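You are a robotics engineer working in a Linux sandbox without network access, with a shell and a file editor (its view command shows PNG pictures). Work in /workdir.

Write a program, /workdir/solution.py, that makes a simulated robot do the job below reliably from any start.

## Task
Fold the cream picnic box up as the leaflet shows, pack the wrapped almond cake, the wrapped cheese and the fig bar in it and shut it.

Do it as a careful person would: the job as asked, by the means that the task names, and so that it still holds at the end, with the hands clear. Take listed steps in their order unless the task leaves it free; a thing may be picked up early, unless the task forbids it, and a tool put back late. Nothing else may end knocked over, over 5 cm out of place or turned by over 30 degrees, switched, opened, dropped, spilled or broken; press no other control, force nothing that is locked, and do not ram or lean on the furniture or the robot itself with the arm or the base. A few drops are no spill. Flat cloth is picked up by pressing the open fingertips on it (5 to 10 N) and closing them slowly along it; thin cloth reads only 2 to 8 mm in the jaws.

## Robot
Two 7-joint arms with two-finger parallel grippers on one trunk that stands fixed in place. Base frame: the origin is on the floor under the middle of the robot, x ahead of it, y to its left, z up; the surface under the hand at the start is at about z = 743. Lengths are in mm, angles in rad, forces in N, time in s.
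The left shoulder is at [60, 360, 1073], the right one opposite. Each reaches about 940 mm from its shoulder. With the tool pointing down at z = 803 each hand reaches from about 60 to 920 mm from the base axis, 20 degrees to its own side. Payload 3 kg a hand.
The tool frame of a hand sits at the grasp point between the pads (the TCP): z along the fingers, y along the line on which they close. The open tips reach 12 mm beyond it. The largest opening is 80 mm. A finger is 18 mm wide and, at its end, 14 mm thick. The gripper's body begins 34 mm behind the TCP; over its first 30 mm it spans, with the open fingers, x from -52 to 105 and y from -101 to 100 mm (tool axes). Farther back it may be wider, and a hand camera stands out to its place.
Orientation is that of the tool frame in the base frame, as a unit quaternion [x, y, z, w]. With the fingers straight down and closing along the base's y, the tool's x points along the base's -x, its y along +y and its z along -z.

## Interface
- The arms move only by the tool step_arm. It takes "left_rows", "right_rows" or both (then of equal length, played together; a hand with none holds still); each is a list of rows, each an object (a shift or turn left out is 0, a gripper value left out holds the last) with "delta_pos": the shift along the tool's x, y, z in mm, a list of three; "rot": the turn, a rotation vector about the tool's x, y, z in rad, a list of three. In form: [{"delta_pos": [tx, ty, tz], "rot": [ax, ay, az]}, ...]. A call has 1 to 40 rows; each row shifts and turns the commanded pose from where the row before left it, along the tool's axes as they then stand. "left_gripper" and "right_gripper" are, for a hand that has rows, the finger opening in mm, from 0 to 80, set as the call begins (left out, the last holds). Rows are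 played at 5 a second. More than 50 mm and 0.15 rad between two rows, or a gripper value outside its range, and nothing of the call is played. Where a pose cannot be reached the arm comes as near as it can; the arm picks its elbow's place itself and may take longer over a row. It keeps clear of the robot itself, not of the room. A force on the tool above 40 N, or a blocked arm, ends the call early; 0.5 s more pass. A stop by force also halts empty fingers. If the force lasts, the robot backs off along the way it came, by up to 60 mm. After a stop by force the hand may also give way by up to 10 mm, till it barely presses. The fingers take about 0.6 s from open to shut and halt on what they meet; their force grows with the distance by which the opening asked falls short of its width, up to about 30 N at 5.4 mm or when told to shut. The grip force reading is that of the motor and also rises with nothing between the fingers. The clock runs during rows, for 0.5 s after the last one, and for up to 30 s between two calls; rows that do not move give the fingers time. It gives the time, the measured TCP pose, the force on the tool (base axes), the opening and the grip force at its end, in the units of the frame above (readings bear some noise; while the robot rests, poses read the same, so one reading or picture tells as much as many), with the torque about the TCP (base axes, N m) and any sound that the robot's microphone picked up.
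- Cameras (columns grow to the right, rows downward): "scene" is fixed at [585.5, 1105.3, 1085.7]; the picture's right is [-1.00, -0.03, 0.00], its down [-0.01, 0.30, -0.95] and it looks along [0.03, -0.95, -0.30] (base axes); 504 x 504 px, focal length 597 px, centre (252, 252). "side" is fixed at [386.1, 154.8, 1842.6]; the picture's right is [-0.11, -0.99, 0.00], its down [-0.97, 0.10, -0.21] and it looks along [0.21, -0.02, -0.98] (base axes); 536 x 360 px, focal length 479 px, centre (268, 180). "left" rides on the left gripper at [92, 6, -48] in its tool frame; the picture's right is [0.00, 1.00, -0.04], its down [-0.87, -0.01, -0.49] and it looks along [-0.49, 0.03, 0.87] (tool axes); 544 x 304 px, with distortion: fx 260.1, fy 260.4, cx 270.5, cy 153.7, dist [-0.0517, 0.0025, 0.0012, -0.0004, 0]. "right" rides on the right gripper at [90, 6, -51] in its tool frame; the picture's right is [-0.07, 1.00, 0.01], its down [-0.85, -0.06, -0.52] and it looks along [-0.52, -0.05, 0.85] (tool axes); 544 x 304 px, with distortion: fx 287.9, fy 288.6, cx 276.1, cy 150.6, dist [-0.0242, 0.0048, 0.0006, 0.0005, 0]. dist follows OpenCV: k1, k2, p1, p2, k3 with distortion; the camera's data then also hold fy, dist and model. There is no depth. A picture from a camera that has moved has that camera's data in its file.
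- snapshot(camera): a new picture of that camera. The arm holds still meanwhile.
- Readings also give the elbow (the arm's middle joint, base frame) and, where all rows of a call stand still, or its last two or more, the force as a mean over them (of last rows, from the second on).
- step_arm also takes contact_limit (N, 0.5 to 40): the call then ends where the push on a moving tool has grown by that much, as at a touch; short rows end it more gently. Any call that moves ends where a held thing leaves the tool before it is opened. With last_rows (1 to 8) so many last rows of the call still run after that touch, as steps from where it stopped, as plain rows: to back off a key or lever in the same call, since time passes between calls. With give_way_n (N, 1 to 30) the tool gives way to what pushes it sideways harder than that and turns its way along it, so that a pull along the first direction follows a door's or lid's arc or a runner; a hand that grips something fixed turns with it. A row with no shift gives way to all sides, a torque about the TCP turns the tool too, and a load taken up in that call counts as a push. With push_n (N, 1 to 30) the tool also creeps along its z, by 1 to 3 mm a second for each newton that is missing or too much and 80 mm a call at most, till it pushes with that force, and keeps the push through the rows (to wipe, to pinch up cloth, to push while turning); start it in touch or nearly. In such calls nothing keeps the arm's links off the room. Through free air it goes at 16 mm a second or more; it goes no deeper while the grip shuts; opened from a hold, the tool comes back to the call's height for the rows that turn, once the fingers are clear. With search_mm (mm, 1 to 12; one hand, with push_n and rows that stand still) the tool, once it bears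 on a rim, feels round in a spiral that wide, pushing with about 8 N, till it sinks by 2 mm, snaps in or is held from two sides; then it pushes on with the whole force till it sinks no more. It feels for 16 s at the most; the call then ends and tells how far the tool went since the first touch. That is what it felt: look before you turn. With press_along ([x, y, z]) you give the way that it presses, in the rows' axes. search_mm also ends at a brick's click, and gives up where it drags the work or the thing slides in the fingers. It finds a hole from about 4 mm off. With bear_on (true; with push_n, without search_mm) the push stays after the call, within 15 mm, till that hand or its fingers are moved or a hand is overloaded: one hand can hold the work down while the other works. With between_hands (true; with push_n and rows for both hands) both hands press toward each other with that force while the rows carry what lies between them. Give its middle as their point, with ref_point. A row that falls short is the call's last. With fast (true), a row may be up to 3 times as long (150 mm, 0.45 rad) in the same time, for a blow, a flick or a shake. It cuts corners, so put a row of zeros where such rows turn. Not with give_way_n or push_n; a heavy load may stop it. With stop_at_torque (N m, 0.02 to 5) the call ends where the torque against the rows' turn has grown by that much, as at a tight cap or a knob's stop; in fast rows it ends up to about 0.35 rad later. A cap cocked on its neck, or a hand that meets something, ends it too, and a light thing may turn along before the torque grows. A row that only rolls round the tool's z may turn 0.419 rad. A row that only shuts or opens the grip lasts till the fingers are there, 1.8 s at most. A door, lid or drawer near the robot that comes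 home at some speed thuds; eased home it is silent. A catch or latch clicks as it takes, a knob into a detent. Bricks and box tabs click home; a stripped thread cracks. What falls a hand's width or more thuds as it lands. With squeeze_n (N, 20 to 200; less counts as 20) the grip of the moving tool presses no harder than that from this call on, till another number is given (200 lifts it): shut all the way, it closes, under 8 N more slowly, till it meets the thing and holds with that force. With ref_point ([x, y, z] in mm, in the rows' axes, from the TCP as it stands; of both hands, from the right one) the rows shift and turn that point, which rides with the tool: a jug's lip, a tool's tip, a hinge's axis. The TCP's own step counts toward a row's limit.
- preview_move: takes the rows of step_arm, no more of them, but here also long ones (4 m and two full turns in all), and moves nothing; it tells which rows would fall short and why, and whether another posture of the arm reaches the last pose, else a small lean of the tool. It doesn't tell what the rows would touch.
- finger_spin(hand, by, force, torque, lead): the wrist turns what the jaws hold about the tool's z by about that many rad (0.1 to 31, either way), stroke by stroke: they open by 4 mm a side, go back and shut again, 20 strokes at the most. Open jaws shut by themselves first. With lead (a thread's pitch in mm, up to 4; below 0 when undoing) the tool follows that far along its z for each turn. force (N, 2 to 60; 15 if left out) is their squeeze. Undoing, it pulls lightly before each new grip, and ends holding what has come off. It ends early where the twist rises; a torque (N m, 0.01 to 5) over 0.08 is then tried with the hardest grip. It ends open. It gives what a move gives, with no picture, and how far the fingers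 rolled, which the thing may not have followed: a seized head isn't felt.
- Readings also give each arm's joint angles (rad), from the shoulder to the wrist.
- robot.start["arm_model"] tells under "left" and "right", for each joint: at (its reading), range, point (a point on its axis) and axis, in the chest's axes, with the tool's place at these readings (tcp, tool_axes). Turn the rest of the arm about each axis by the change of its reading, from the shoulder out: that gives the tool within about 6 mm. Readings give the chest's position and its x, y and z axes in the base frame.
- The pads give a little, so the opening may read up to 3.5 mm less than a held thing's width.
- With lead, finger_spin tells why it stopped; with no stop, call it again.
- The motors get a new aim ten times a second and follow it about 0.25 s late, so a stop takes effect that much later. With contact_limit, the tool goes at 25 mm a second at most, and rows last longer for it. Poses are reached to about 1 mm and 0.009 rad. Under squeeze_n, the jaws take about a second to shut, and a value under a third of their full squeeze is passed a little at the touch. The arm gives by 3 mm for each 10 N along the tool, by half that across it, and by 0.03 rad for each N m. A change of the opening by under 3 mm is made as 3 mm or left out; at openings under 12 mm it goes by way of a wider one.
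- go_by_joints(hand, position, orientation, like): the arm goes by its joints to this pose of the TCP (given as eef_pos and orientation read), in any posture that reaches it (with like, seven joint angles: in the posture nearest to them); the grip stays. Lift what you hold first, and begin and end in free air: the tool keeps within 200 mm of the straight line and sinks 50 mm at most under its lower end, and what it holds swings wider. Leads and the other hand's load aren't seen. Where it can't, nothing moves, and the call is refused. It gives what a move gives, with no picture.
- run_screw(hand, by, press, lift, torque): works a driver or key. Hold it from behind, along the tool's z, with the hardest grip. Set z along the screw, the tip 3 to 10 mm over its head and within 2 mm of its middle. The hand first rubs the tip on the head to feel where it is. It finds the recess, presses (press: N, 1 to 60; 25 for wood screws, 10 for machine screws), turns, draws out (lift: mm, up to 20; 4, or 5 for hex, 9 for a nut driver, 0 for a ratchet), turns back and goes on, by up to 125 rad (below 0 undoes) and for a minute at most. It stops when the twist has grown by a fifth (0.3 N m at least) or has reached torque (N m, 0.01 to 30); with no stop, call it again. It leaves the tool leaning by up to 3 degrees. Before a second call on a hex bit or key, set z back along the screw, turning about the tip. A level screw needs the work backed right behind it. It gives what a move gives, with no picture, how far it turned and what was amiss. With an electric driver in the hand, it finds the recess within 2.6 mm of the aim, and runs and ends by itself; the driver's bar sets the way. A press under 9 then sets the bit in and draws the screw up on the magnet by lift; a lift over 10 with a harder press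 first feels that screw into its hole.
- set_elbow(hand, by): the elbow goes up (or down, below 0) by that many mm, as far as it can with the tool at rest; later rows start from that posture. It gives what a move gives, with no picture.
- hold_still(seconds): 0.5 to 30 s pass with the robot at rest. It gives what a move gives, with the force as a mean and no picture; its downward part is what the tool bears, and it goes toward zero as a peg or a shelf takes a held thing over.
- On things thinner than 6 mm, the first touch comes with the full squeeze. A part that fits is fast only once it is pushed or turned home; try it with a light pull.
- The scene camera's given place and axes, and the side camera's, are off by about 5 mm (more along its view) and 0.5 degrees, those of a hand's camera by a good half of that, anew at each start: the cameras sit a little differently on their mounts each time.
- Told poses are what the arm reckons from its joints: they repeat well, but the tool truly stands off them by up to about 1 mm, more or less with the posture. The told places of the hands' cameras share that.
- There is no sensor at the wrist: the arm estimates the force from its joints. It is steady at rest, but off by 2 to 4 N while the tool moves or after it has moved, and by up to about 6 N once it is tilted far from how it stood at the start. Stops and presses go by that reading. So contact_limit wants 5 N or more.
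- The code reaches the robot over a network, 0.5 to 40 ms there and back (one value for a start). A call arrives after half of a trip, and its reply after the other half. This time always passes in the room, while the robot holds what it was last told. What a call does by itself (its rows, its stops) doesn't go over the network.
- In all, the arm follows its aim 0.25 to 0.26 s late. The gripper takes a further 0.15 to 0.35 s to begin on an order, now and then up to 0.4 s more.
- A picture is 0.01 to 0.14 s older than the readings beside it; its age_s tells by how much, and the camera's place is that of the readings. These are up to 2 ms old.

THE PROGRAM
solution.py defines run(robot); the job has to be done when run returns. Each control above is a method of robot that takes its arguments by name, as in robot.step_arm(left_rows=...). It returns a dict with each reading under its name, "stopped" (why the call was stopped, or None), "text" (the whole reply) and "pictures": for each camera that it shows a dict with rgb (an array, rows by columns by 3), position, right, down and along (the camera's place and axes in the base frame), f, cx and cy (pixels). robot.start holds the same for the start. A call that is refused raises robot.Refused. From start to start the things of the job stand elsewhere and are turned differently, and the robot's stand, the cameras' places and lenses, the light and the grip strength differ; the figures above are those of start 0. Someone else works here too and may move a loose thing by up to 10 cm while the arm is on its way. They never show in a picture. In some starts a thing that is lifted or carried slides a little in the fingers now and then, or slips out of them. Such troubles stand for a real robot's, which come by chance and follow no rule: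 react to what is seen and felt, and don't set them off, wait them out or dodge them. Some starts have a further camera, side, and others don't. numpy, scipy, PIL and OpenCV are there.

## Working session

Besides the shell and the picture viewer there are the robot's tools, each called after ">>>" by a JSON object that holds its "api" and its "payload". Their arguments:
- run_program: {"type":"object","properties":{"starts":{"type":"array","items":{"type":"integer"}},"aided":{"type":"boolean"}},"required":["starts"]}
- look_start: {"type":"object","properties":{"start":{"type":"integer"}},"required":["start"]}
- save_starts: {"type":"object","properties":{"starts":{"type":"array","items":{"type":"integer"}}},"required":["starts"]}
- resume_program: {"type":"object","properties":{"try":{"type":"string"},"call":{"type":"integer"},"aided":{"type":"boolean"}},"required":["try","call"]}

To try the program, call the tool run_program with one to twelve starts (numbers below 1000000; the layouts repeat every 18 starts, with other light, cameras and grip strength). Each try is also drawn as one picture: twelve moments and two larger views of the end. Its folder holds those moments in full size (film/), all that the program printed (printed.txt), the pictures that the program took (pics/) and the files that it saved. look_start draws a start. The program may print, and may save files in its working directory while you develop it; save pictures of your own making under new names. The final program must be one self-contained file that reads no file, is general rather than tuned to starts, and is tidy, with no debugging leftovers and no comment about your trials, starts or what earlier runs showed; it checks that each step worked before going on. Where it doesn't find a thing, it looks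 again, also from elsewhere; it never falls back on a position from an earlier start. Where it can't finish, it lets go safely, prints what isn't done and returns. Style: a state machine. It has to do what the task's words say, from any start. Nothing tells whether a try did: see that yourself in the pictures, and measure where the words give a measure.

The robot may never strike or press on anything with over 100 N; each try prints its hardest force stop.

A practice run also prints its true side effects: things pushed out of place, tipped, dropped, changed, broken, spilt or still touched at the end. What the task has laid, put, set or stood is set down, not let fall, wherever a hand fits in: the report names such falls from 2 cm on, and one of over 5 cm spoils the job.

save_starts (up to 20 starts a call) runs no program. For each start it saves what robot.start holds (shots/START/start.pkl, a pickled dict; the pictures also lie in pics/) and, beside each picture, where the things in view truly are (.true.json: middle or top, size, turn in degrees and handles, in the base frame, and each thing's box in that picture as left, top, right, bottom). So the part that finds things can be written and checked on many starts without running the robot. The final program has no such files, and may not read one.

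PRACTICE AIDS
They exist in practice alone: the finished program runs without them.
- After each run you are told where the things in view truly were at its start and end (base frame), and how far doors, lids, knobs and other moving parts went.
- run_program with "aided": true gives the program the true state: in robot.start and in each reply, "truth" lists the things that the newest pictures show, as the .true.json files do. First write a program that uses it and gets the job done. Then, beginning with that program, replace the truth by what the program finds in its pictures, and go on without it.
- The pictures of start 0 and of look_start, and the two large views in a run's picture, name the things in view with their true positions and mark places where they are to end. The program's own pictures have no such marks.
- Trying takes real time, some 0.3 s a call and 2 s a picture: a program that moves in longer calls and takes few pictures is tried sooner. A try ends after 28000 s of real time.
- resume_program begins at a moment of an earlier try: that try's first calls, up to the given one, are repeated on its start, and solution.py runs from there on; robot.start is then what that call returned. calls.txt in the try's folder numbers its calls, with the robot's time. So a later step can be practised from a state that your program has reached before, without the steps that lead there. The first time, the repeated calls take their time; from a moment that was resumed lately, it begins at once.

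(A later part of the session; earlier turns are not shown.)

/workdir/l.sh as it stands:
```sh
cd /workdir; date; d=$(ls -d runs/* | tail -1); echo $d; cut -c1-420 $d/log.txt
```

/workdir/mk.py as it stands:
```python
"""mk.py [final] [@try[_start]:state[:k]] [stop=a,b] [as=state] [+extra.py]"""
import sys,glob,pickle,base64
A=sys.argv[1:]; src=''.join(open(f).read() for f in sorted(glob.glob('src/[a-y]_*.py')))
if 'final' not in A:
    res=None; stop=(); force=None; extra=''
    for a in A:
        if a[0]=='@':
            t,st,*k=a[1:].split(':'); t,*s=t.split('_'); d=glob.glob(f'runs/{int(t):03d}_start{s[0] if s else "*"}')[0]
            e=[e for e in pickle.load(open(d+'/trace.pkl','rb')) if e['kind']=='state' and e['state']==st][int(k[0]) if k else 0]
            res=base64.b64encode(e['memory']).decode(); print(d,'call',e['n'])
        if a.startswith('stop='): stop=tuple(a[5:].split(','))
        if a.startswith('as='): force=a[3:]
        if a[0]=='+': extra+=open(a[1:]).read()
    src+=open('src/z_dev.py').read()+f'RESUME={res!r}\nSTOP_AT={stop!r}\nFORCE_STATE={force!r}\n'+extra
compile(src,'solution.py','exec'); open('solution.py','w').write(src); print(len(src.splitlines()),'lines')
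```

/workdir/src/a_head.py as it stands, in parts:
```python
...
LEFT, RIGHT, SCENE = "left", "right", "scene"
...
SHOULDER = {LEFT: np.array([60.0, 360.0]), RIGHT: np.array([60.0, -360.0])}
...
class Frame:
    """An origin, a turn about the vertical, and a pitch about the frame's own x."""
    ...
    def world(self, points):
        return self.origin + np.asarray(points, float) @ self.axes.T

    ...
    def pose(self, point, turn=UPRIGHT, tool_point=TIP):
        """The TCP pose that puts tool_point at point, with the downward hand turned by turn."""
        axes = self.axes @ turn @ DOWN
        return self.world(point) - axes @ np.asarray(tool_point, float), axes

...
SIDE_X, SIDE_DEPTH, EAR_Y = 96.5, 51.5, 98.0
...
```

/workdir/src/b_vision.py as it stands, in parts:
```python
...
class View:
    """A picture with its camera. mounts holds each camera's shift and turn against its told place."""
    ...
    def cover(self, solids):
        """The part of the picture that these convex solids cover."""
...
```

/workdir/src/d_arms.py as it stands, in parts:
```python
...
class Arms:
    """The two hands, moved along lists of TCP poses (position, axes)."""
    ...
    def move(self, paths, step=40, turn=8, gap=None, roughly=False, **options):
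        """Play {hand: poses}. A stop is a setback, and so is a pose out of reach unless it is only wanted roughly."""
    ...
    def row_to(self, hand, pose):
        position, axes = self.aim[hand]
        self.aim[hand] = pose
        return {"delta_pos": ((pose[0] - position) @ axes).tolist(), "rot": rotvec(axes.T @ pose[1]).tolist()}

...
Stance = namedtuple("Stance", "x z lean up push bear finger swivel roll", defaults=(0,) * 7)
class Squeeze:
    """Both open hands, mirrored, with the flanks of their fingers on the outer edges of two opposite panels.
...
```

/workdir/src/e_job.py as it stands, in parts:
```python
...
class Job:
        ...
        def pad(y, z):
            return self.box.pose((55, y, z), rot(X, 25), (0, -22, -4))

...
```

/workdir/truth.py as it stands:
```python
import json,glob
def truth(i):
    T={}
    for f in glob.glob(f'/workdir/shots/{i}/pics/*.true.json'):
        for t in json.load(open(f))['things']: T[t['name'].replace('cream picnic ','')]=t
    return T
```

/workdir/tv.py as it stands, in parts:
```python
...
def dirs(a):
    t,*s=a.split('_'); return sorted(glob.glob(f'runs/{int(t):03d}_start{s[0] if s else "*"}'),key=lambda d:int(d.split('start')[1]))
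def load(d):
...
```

```bash
cd /workdir && python3 tv.py 53_0 roll_front;python3 tv.py 53_0 22 31; python3 tv.py 53_9 0 12;python3 tv.py 53_11 0 12; cut -c1-150 runs/037*/log.txt | tail -22; grep -n "TEXT\|quit" runs/039*/log.txt | cut -c1-200; cat kin.py | head -40
```

```text
83 roll_f:697 L(96,60,28.3)F(3,0,1) R(-110,-182,52.0)F(1,0,3) R=89 RF=86 box=518,303,742,4/0
84 roll_f:699 R(-114,-88,71.0)F(-1,-1,3) R=88 LF=89 RF=90 F=88 T=4 I=3 box=517,304,742,4/0
85 roll_f:700 R(-85,-86,70.9)F(-3,-1,4) L=88 R=89 LF=90 F=90 T=5 I=4 box=519,303,742,5/0
86 roll_f:701 R(-79,-23,45.6)F(-3,-4,12) L=92 T=71 I=34 box=517,306,742,3/0
87 roll_f:712 R(-50,-105,44.4)F(-3,3,4) L=88 LF=89 RF=89 F=86 T=85 I=25 box=518,302,742,4/0
88 roll_f:714 R(-50,-102,43.8)F(1,3,6)g73.3>73.2/0.7 I=26
89 roll_f:714 R(-49,-99,44.0)F(0,2,5)g66.7>66.2/0.0 box=518,302,742,5/0
90 roll_f:714 R(-50,-95,44.0)F(3,2,5)g60.0>60.2/0.1
91 roll_f:714 R(-49,-92,43.6)F(1,-1,4)g53.3>53.3/0.0 LF=90 F=87 T=84
92 roll_f:714 R(-49,-88,43.4)F(2,2,2)g46.7>46.6/0.5 LF=89 F=86 I=27
93 roll_f:714 R(-50,-86,43.1)F(0,-2,1)g40.0>40.6/3.0 L=89 LF=93 RF=92 F=90 I=25 box=518,303,742,4/0
94 roll_f:715 R(-49,-86,34.9)F(0,1,7) L=90 T=92 I=32
95 roll_f:716 R(-49,-94,26.6)F(3,1,7)g30.0>30.4/4.3 R=90 LF=90 RF=90 F=89 T=96 I=52 box=519,303,742,4/0
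96 roll_f:717 R(-50,-95,20.1)F(2,1,2) I=60 box=519,303,743,4/0 STOP row 3 (right hand): the held thing left the tool
97 roll_f:718 L(97,63,27.9)F(4,6,-4) R(-50,-99,20.4)F(-4,-6,11)g0.0>12.1/30.0 L=88 R=89 F=90 T=71 I=109 box=519,306,742,4/0
98 roll_f:719 R(-51,-98,19.5)F(-2,-3,5) T=68 I=112 box=518,305,743,4/0
99 roll_f:720
100 roll_f:721 R(-51,-98,18.7)F(1,2,3)g50.0>50.5/0.2 LF=89 RF=89 F=87 T=67 I=81 box=518,303,742,4/0
101 roll_f:722 R(-50,-99,89.9)F(1,2,-1) L=84 LF=83 RF=86 F=52 T=51 I=61
102 roll_f:725 L(96,60,28.0)F(2,2,-2)g40.0>39.8/0.1 L=81 R=81 LF=80 RF=82 F=51 T=50 I=59
103 roll_f:726 L(97,70,126.2)F(-1,2,-2)
104 survey:527 L(-18,182,205.7)F(1,2,-0)g80.0>79.8/0.0 R(-11,-184,197.7)F(0,2,2)g80.0>80.0/0.0
<< SETBACK the box does not look as expected
22 fold_s:583 L(161,1,1.1)F(1,1,1) R(-161,-0,2.3)F(1,1,2)
23 fold_s:586 L(156,1,6.5)F(11,2,-2) R(-156,1,6.2)F(-8,2,0) B=-1 box=586,234,748,11/0
24 fold_s:587 L(108,59,7.0)F(10,-1,-1) R(-202,103,6.4)F(-9,0,1) box=524,304,748,3/0
26 fold_s:591 L(156,1,9.8)F(13,4,-1) R(-159,2,9.6)F(-14,0,1) L=2 R=2 LB=1 RB=1 F=1 box=524,305,761,3/2
27 fold_s:598 L(153,1,7.7)F(28,3,0) R(-159,3,4.6)F(-29,-2,2) L=13 R=18 B=2 box=523,306,746,3/2
28 fold_s:599 L(126,0,34.2)F(10,2,3) R(-128,2,35.2)F(-7,1,5) L=68 R=64 B=0 box=522,305,742,3/0
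29 fold_s:600 L(78,0,27.6)F(2,1,6) R(-81,1,28.7)F(-7,1,5) L=135 R=130 LF=-1 LB=0 RB=0 F=0 box=521,304,742,3/0
30 fold_s:600 R(-81,1,28.6)F(-6,2,4) LB=-1
31 fold_s:600 L(129,-0,32.6)F(0,2,-1) R(-130,0,34.1)F(1,2,1) L=78 R=75 box=522,304,742,3/0
2 survey:527 L(-24,234,191.9)F(0,-1,1)g80.0>79.9/0.1 R(-11,-150,196.9)F(0,-2,1)g80.0>79.9/0.1 box=612,226,738,-3/0 cake=647,-68,759/-86/0 cheese=621,-148,759/172/0 fig=568,-217,758/-17/0
6 survey:527 L(-80,201,214.7)F(1,-2,0)g80.0>79.9/0.2 R(-84,-97,219.9)F(0,-1,-0)g80.0>79.9/0.0
10 fold_s:577 L(162,0,59.5)F(3,-1,-1)
11 fold_s:578 R(-129,-55,186.2)F(0,1,1) SHORT r row 3: the arm would meet the other arm; short by 32.0 mm and 0.07 rad
<< SETBACK out of reach, approached as far as the arm can: row 3 (row 3: the arm would meet the other arm; short by 32.0 mm and 0.07 rad
2 survey:527 L(6,241,196.0)F(0,0,0)g80.0>79.9/0.0 R(20,-148,196.8)F(-1,0,0)g80.0>79.9/0.0 box=653,129,744,-4/0 cake=628,-186,766/3/0 cheese=541,-159,765/78/0 fig=461,-142,764/71/0
6 survey:527 L(-79,230,220.0)F(0,0,1)g80.0>79.9/0.0 R(-73,-127,220.2)F(0,0,1)g80.0>79.9/0.1
10 fold_s:577 L(162,0,59.7)F(-1,0,1)
11 fold_s:578 R(-67,-140,217.0)F(-1,-1,-1) SHORT r row 1: the arm would meet the other arm; short by 30.0 mm and 0.052 ra
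<< SETBACK out of reach, approached as far as the arm can: row 1 (row 1: the arm would meet the other arm; short by 30.0 mm and 0.052 rad
68 up L(96.2,60.9,29.4) F(-1,2,2) R(-86.9,-105.8,95.6) F(1,-2,3) L=70 R=88 LF=86 RF=89 LB=74 RB=95 F=82 T=8 I=7 box=[527,244,745]/4/0
69 wall L(96.9,61.0,29.2) F(3,2,2) R(-57.7,-103.7,95.6) F(-3,-3,-1) L=88 R=89 LF=89 RF=90 F=88 T=5 I=5 box=[530,242,745]/5/0
70 over L(96.4,61.1,29.2) F(0,1,4) R(-47.3,-47.3,47.7) F(-2,-4,7) L=91 LF=90 F=90 T=91 I=12 box=[529,244,745]/4/0
71 half L(96.5,59.7,29.3) F(-2,-0,4) R(-48.9,-56.0,46.7) F(1,2,2) L=90 R=90 T=95 I=9 box=[531,240,745]/6/0
72 swung L(96.7,59.9,29.3) F(-2,-0,3) R(-49.8,-55.7,45.7) F(-2,2,3) F=89 box=[532,240,745]/6/0
78 gap40.0 L(96.8,60.7,29.1) F(1,1,3) R(-49.6,-38.0,45.2) F(0,-3,3) F=88 T=97 I=11 box=[532,241,745]/6/0
79 down L(96.7,60.7,29.1) F(1,2,4) R(-49.1,-85.7,36.2) F(0,-2,8) I=28 box=[531,241,745]/6/0
81 gap30 L(96.5,60.1,29.2) F(-0,-2,5) R(-50.2,-93.6,18.9) F(1,1,4) F=89 I=61
82 gap 12.0 L(97.6,61.7,29.2) F(2,1,5) R(-49.9,-98.6,19.9) F(-4,-3,4) L=88 R=89 RB=94 F=90 T=70 I=110 box=[532,242,745]/6/0
83 t-8 10.6 L(97.5,61.7,29.2) F(1,1,6) R(-50.5,-97.6,19.6) F(-1,-3,3) box=[531,243,745]/5/0
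84 t-4 9.7 L(97.2,61.5,29.2) F(2,2,6) R(-51.4,-96.7,19.2) F(-3,-1,1) 
85 t0 9.1 L(97.3,61.4,29.0) F(1,2,6) R(-50.7,-97.3,19.5) F(-3,-2,-1) T=68 I=112 box=[531,242,745]/5/0
86 t5 9.9 L(97.2,61.0,29.5) F(1,2,8) R(-50.4,-96.6,19.4) F(-2,-1,-0) T=66 I=114 box=[531,242,745]/6/0
87 t9 10.8 L(96.8,60.2,29.7) F(-0,0,7) R(-50.7,-97.1,19.7) F(-2,1,-1) T=65 I=115 box=[531,241,745]/6/0
88 t0 9.3 L(97.2,61.1,29.1) F(1,0,4) R(-50.3,-97.9,19.4) F(-2,-2,-1) L=89 T=75 I=105 box=[531,242,745]/6/0
89 t-5 9.7 L(97.0,60.3,28.9) F(0,0,4) R(-50.6,-99.3,18.7) F(-2,0,2) T=79 I=101 box=[531,241,745]/6/0
90 t0 9.3 L(97.1,60.8,28.9) F(2,-0,4) R(-50.7,-98.1,18.9) F(-3,-2,3) T=76 I=104
92 open L=89 R=89 LF=90 RF=90 LB=74 RB=94 F=90 T=76 I=103 box=[530,241,745]/5/0
93 up 
runs/039_start16/log.txt:1:  TEXT 2 right hand out of reach, approached as far as the arm can: row 9 (row 9: the arm would meet the other arm; short by 14.0 mm and 0.017 rad)
runs/039_start16/log.txt:2:  TEXT 3 right hand out of reach, approached as far as the arm can: row 4 (row 4: the arm would meet the other arm; short by 32.0 mm and 0.017 rad)
import pickle,numpy as np
from scipy.spatial.transform import Rotation as Rot
S=pickle.load(open('/workdir/shots/3/start.pkl','rb'))
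M=S['arm_model']; CH=np.array(S['chest position']),np.array(S['chest axes']).T
def fk(h,q):
    m=M[h]; R=CH[1].copy(); t=CH[0].copy(); ax=[];pt=[]
    for j,a in zip(m['joints'],q):
        u=np.array(j['axis']);p=np.array(j['point'])
        ax.append(R@u); pt.append(R@p+t)
        Q=Rot.from_rotvec(u/np.linalg.norm(u)*(a-j['at'])).as_matrix()
        t=t+R@(p-Q@p); R=R@Q
    tcp=R@np.array(m['tcp'])+t
    J=np.array([np.r_[np.cross(a,tcp-p)/1000,a] for a,p in zip(ax,pt)]).T
    return tcp,R@np.array(m['tool_axes']).T,J,np.array(pt),np.array(ax)
```

```bash
cd /workdir && cat > x1.py <<'E'
def run(robot):
    A=Arms(robot); out=open('log.txt','w')
    A.move({LEFT:[Frame((560,420,743),0).pose((0,0,200))],RIGHT:[Frame((430,-100,743),0).pose((0,0,150))]})
    first=True
    for name,(x,y,w) in {1:(617,280,8),9:(612,226,-3),11:(653,129,-4),16:(630,238,-27),12:(651,251,10),6:(578,199,4),'home':(525,305,3)}.items():
        o=[]
        for z in (10,60):
            res=[]
            for dw in range(-12,41,4):
                f=Frame((x,y,743),w+dw); S=Squeeze(A,f,SIDE_X,SIDE_DEPTH,.5,{LEFT:0,RIGHT:0}); keep=dict(A.aim); st=Stance(153,z,-2.5)
                rows={'left_rows':[A.row_to(LEFT,A.aim[LEFT]),A.row_to(LEFT,S.pose(LEFT,st))],'right_rows':[A.row_to(RIGHT,S.pose(RIGHT,st)),A.row_to(RIGHT,A.aim[RIGHT])]}
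                A.aim=keep; t=robot.preview_move(**rows)['text']
                bad='short' in t and 'meet' in t
                if first or (bad and name==16 and dw==0 and z==10): print(t[:400],file=out); first=False
                if not bad:
                    fa=f.world((153,0,0))[:2]-SHOULDER[LEFT]; res=(dw,round(w+dw-np.degrees(np.arctan2(fa[1],fa[0])))); break
            o.append(res)
        print(name,o,file=out,flush=True)
E
python3 mk.py +x1.py
```

```text
899 lines
```

>>> {"api": "run_program", "payload": {"starts": [9], "aided": true}}

```text
start 9: the program ran to its end; ended at 3 s after 34 calls; force stops 0; side effects: none; picture: runs/054_start9/film.png
truly, at the start (base frame, mm): cream picnic box middle [612.0, 226.0, 740.0], turned -3.0 degrees; wrapped almond cake middle [647.0, -68.0, 759.0], turned -86.0 degrees; cream picnic box inside top [612.0, 228.0, 741.0], turned -3.0 degrees; wrapped cheese middle [621.0, -148.0, 759.0], turned 172.0 degrees; fig bar middle [568.0, -217.0, 758.0], turned -17.0 degrees; cream picnic box back wall middle [619.0, 353.0, 740.0], turned to -0.0 degrees (shut 90.0, open 0.0); cream picnic box left back ear middle [498.0, 360.0, 740.0], turned to 0.0 degrees (shut 90.0, open 0.0); cream picnic box left side middle [490.0, 233.0, 740.0], turned to 0.0 degrees (shut 90.0, open 0.0); cream picnic box right back ear middle [741.0, 346.0, 740.0], turned to 0.0 degrees (shut 90.0, open 0.0); cream picnic box lid middle [626.0, 475.0, 740.0], turned to 0.0 degrees (shut 90.0, open 0.0); cream picnic box right side middle [734.0, 219.0, 740.0], turned to 0.0 degrees (shut 90.0, open 0.0); cream picnic box left lid wing middle [515.0, 485.0, 740.0], turned to 0.0 degrees (shut 90.0, open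 0.0); cream picnic box front wall middle [605.0, 99.0, 740.0], turned to -0.0 degrees (shut 90.0, open 0.0); cream picnic box right lid wing middle [739.0, 472.0, 740.0], turned to 0.0 degrees (shut 90.0, open 0.0); cream picnic box left front ear middle [483.0, 106.0, 740.0], turned to -0.0 degrees (shut 90.0, open 0.0); cream picnic box wall top middle [603.0, 70.0, 740.0], turned to -0.0 degrees (shut 90.0, open 0.0)
truly, at the end (base frame, mm): cream picnic box middle [612.0, 226.0, 740.0], turned -3.0 degrees; wrapped almond cake middle [647.0, -68.0, 759.0], turned -86.0 degrees; cream picnic box inside top [612.0, 228.0, 741.0], turned -3.0 degrees; wrapped cheese middle [621.0, -148.0, 759.0], turned 172.0 degrees; fig bar middle [568.0, -217.0, 758.0], turned -17.0 degrees; cream picnic box left lid wing middle [515.0, 485.0, 740.0], turned to 0.0 degrees (shut 90.0, open 0.0); cream picnic box lid middle [626.0, 475.0, 740.0], turned to 0.0 degrees (shut 90.0, open 0.0); cream picnic box left back ear middle [498.0, 360.0, 740.0], turned to 0.0 degrees (shut 90.0, open 0.0); cream picnic box back wall middle [619.0, 353.0, 740.0], turned to -0.0 degrees (shut 90.0, open 0.0); picnic serving board middle [615.0, -138.0, 744.0], turned -24.0 degrees; cream picnic box left front ear middle [483.0, 106.0, 740.0], turned to -0.0 degrees (shut 90.0, open 0.0); cream picnic box inner wall middle [602.0, 42.0, 740.0], turned to 0.0 degrees (shut 90.0, open 0.0); cream picnic box right lid wing middle [739.0, 472.0, 740.0], turned to 0.0 degrees (shut 90.0, open 0.0); cream picnic box lid flap middle [633.0, 592.0, 740.0], turned to 0.0 degrees (shut 90.0, open 0.0); cream picnic box right back ear middle [741.0, 346.0, 740.0], turned to 0.0 degrees (shut 90.0,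 open 0.0); cream picnic box left side middle [490.0, 233.0, 740.0], turned to 0.0 degrees (shut 90.0, open 0.0)
truly, parts that move: cream picnic box back wall turns from 90 (shut) to 0 (open) degrees: -0 at the start, -0 to -0 on the way, -0 at the end; cream picnic box left back ear turns from 90 (shut) to 0 (open) degrees: 0 at the start, 0 to 0 on the way, 0 at the end; cream picnic box left side turns from 90 (shut) to 0 (open) degrees: 0 at the start, 0 to 0 on the way, 0 at the end; cream picnic box right back ear turns from 90 (shut) to 0 (open) degrees: 0 at the start, 0 to 0 on the way, 0 at the end; cream picnic box lid turns from 90 (shut) to 0 (open) degrees: 0 at the start, 0 to 0 on the way, 0 at the end; cream picnic box right side turns from 90 (shut) to 0 (open) degrees: 0 at the start, 0 to 0 on the way, 0 at the end; cream picnic box left lid wing turns from 90 (shut) to 0 (open) degrees: 0 at the start, 0 to 0 on the way, 0 at the end; cream picnic box front wall turns from 90 (shut) to 0 (open) degrees: -0 at the start, -0 to -0 on the way, -0 at the end
```

```bash
cd /workdir && sh l.sh
```

```text
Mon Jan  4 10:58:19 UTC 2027
runs/054_start9
every row is in reach
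1 [(-12, 3), (-12, 3)]
9 [(-12, -1), (-8, 2)]
11 [(-4, 11), (-4, 11)]
left hand would fall short: row 2 (row 2: the arm would meet the other arm; short by 274.0 mm and 0.332 rad; another posture of the arm reaches the last pose)
16 [(4, -9), (24, 7)]
12 [(-12, 7), (-8, 10)]
6 [(-12, 7), (-12, 7)]
home [(-12, -2), (-12, -2)]
```

```bash
cd /workdir && python3 - <<'E'
import pickle,cv2,numpy as np
ims=[pickle.load(open(f'shots/{i}/start.pkl','rb'))['pictures']['side']['rgb'] for i in (16,6,7,14)]
cv2.imwrite('v/a.png',np.vstack([np.hstack(ims[:2]),np.hstack(ims[2:])])[...,::-1])
from truth import truth
for i in range(18):
    t=[v for k,v in truth(i).items() if 'leaflet' in k]
    print(i,[(v['centre'],v['size'],v['yaw']) for v in t])
E
```

```text
0 []
1 []
2 []
3 []
4 []
5 []
6 []
7 []
8 []
9 []
10 [([942.0, 191.0, 871.0], [420.0, 193.0, 265.0], -98.0)]
11 []
12 []
13 []
14 []
15 []
16 []
17 []
```

View /workdir/v/a.png

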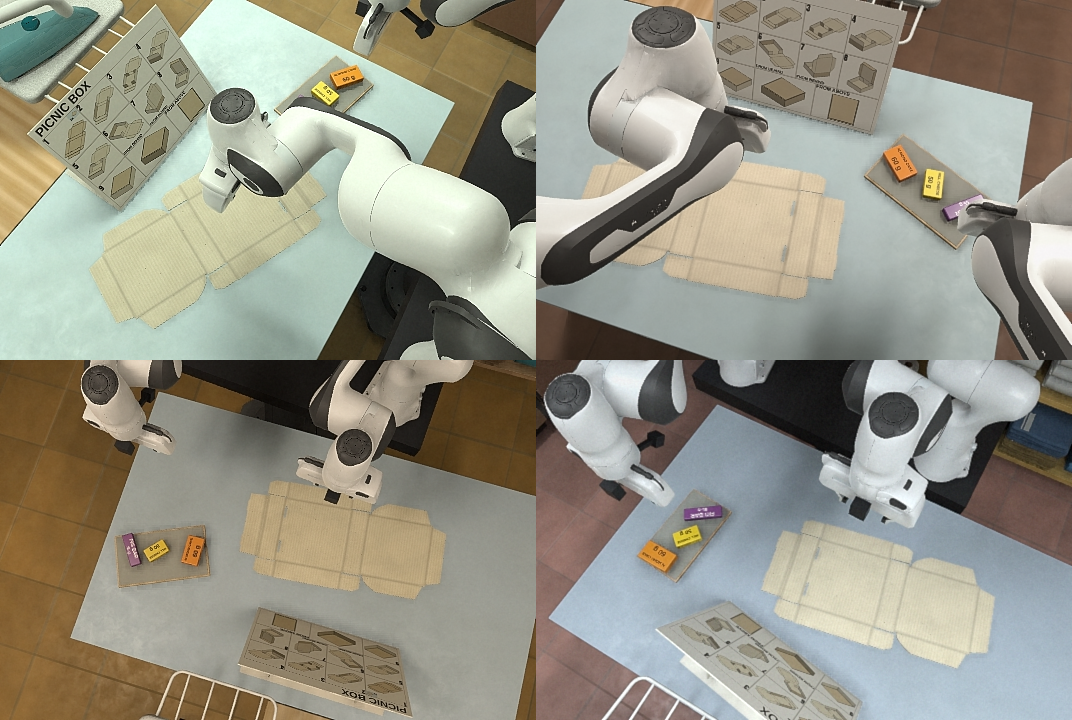

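```bash
cd /workdir && cat > v2.py <<'E'
import pickle,time,sys
exec(open('src/a_head.py').read()+open('src/b_vision.py').read())
from truth import truth
np.set_printoptions(precision=2,suppress=True,linewidth=200)
D={}
for i in list(range(19))+[21,26,34,35,39,44,1001,1002,5003]:
    s=pickle.load(open(f'shots/{i}/start.pkl','rb')); m={c:np.zeros(6) for c in (LEFT,RIGHT,SCENE,'side')}; T=truth(i)
    for c in (RIGHT,'side'):
        if c not in s['pictures']: continue
        V=View(c,s['pictures'][c],m); hsv=cv2.cvtColor(cv2.GaussianBlur(V.rgb,(0,0),.8)/255,cv2.COLOR_RGB2HSV)
        for k in ('wrapped almond cake','wrapped cheese','fig bar','picnic serving board','box'):
            if k not in T or c=='side': continue
            t=T[k]; F=Frame(t['centre'],t['yaw']); h=np.array(t['size'])/2
            M=V.cover([F.world([(a*h[0]*.93,b*h[1]*.9,h[2]) for a in(-1,1) for b in(-1,1)])])>0
            if M.sum()>300: D.setdefault(k,[]).append(np.median(hsv[M],0))
            if 'box' not in k and 'board' not in k: D.setdefault(k+' size',[]).append(t['size'])
for k,v in D.items(): print(k,len(v),*[np.percentile(np.array(v)[:,j],[0,15,50,85,100]) for j in range(3)])
E
python3 v2.py
```

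```text
wrapped almond cake 22 [27.25 28.04 30.11 32.97 33.89] [0.15 0.6  0.68 0.75 0.82] [0.69 0.72 0.79 0.9  1.  ]
wrapped almond cake size 28 [80.  82.  85.5 91.  92. ] [47.  48.  50.5 54.  54. ] [19. 20. 21. 21. 22.]
wrapped cheese 26 [41.12 44.71 47.36 51.54 62.66] [0.28 0.59 0.66 0.7  0.75] [0.66 0.72 0.81 0.91 0.99]
wrapped cheese size 28 [63. 65. 69. 71. 73.] [39. 40. 42. 44. 45.] [17. 17. 18. 19. 19.]
fig bar 25 [ 50.19 298.7  308.75 324.87 334.2 ] [0.06 0.21 0.32 0.36 0.41] [0.41 0.43 0.51 0.62 0.88]
fig bar size 28 [ 93.    96.05 102.   107.   108.  ] [30. 31. 33. 34. 35.] [16.   16.   17.   17.95 18.  ]
picnic serving board 25 [13.5  29.24 44.21 54.44 67.42] [0.05 0.09 0.16 0.23 0.29] [0.44 0.5  0.54 0.66 0.76]
box 12 [22.82 27.17 38.17 41.21 44.03] [0.14 0.15 0.19 0.26 0.28] [0.64 0.69 0.78 0.92 0.99]
```

```bash
cd /workdir && cat > pv.py <<'E'
"""pv.py try_start n n ... : mosaic of snapshots -> v/a.png"""
import sys,cv2,numpy as np
from tv import *
ims=[]; A=sys.argv[1:]; sc=1
for a in A:
    if a[0]=='x': sc=float(a[1:])
    elif '_' in a: T={e['n']:e for e in load(dirs(a)[0]) if 'pic' in e}; print(a,[(n,e['args']['camera'][0]) for n,e in T.items()] if len(A)==1 else '')
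    else:
        im=cv2.imdecode(T[int(a)]['pic']['rgb'],1)
        if im.shape[0]>304: im=np.pad(im[150:454],((0,0),(20,20),(0,0)))
        ims.append(cv2.resize(im,None,fx=sc,fy=sc,interpolation=cv2.INTER_AREA))
if ims:
    k=2 if sc>.7 else 3; ims+=[0*ims[0]]*(-len(ims)%k); cv2.imwrite('v/a.png',np.vstack([np.hstack(ims[i:i+k]) for i in range(0,len(ims),k)])[...,::-1])
E
python3 pv.py 52_12 | tr -d "' "; python3 pv.py 53_0 51 52 66 68 14 15
```

```text
52_12[(1,s),(3,l),(4,r),(5,s),(7,l),(8,r),(9,s),(13,l),(14,r),(15,s),(24,s),(33,l),(34,r),(35,s),(50,l),(51,r),(52,s),(65,r),(67,r),(68,s),(78,r),(80,r),(81,s),(102,r),(104,r),(105,s)]
53_0 
```

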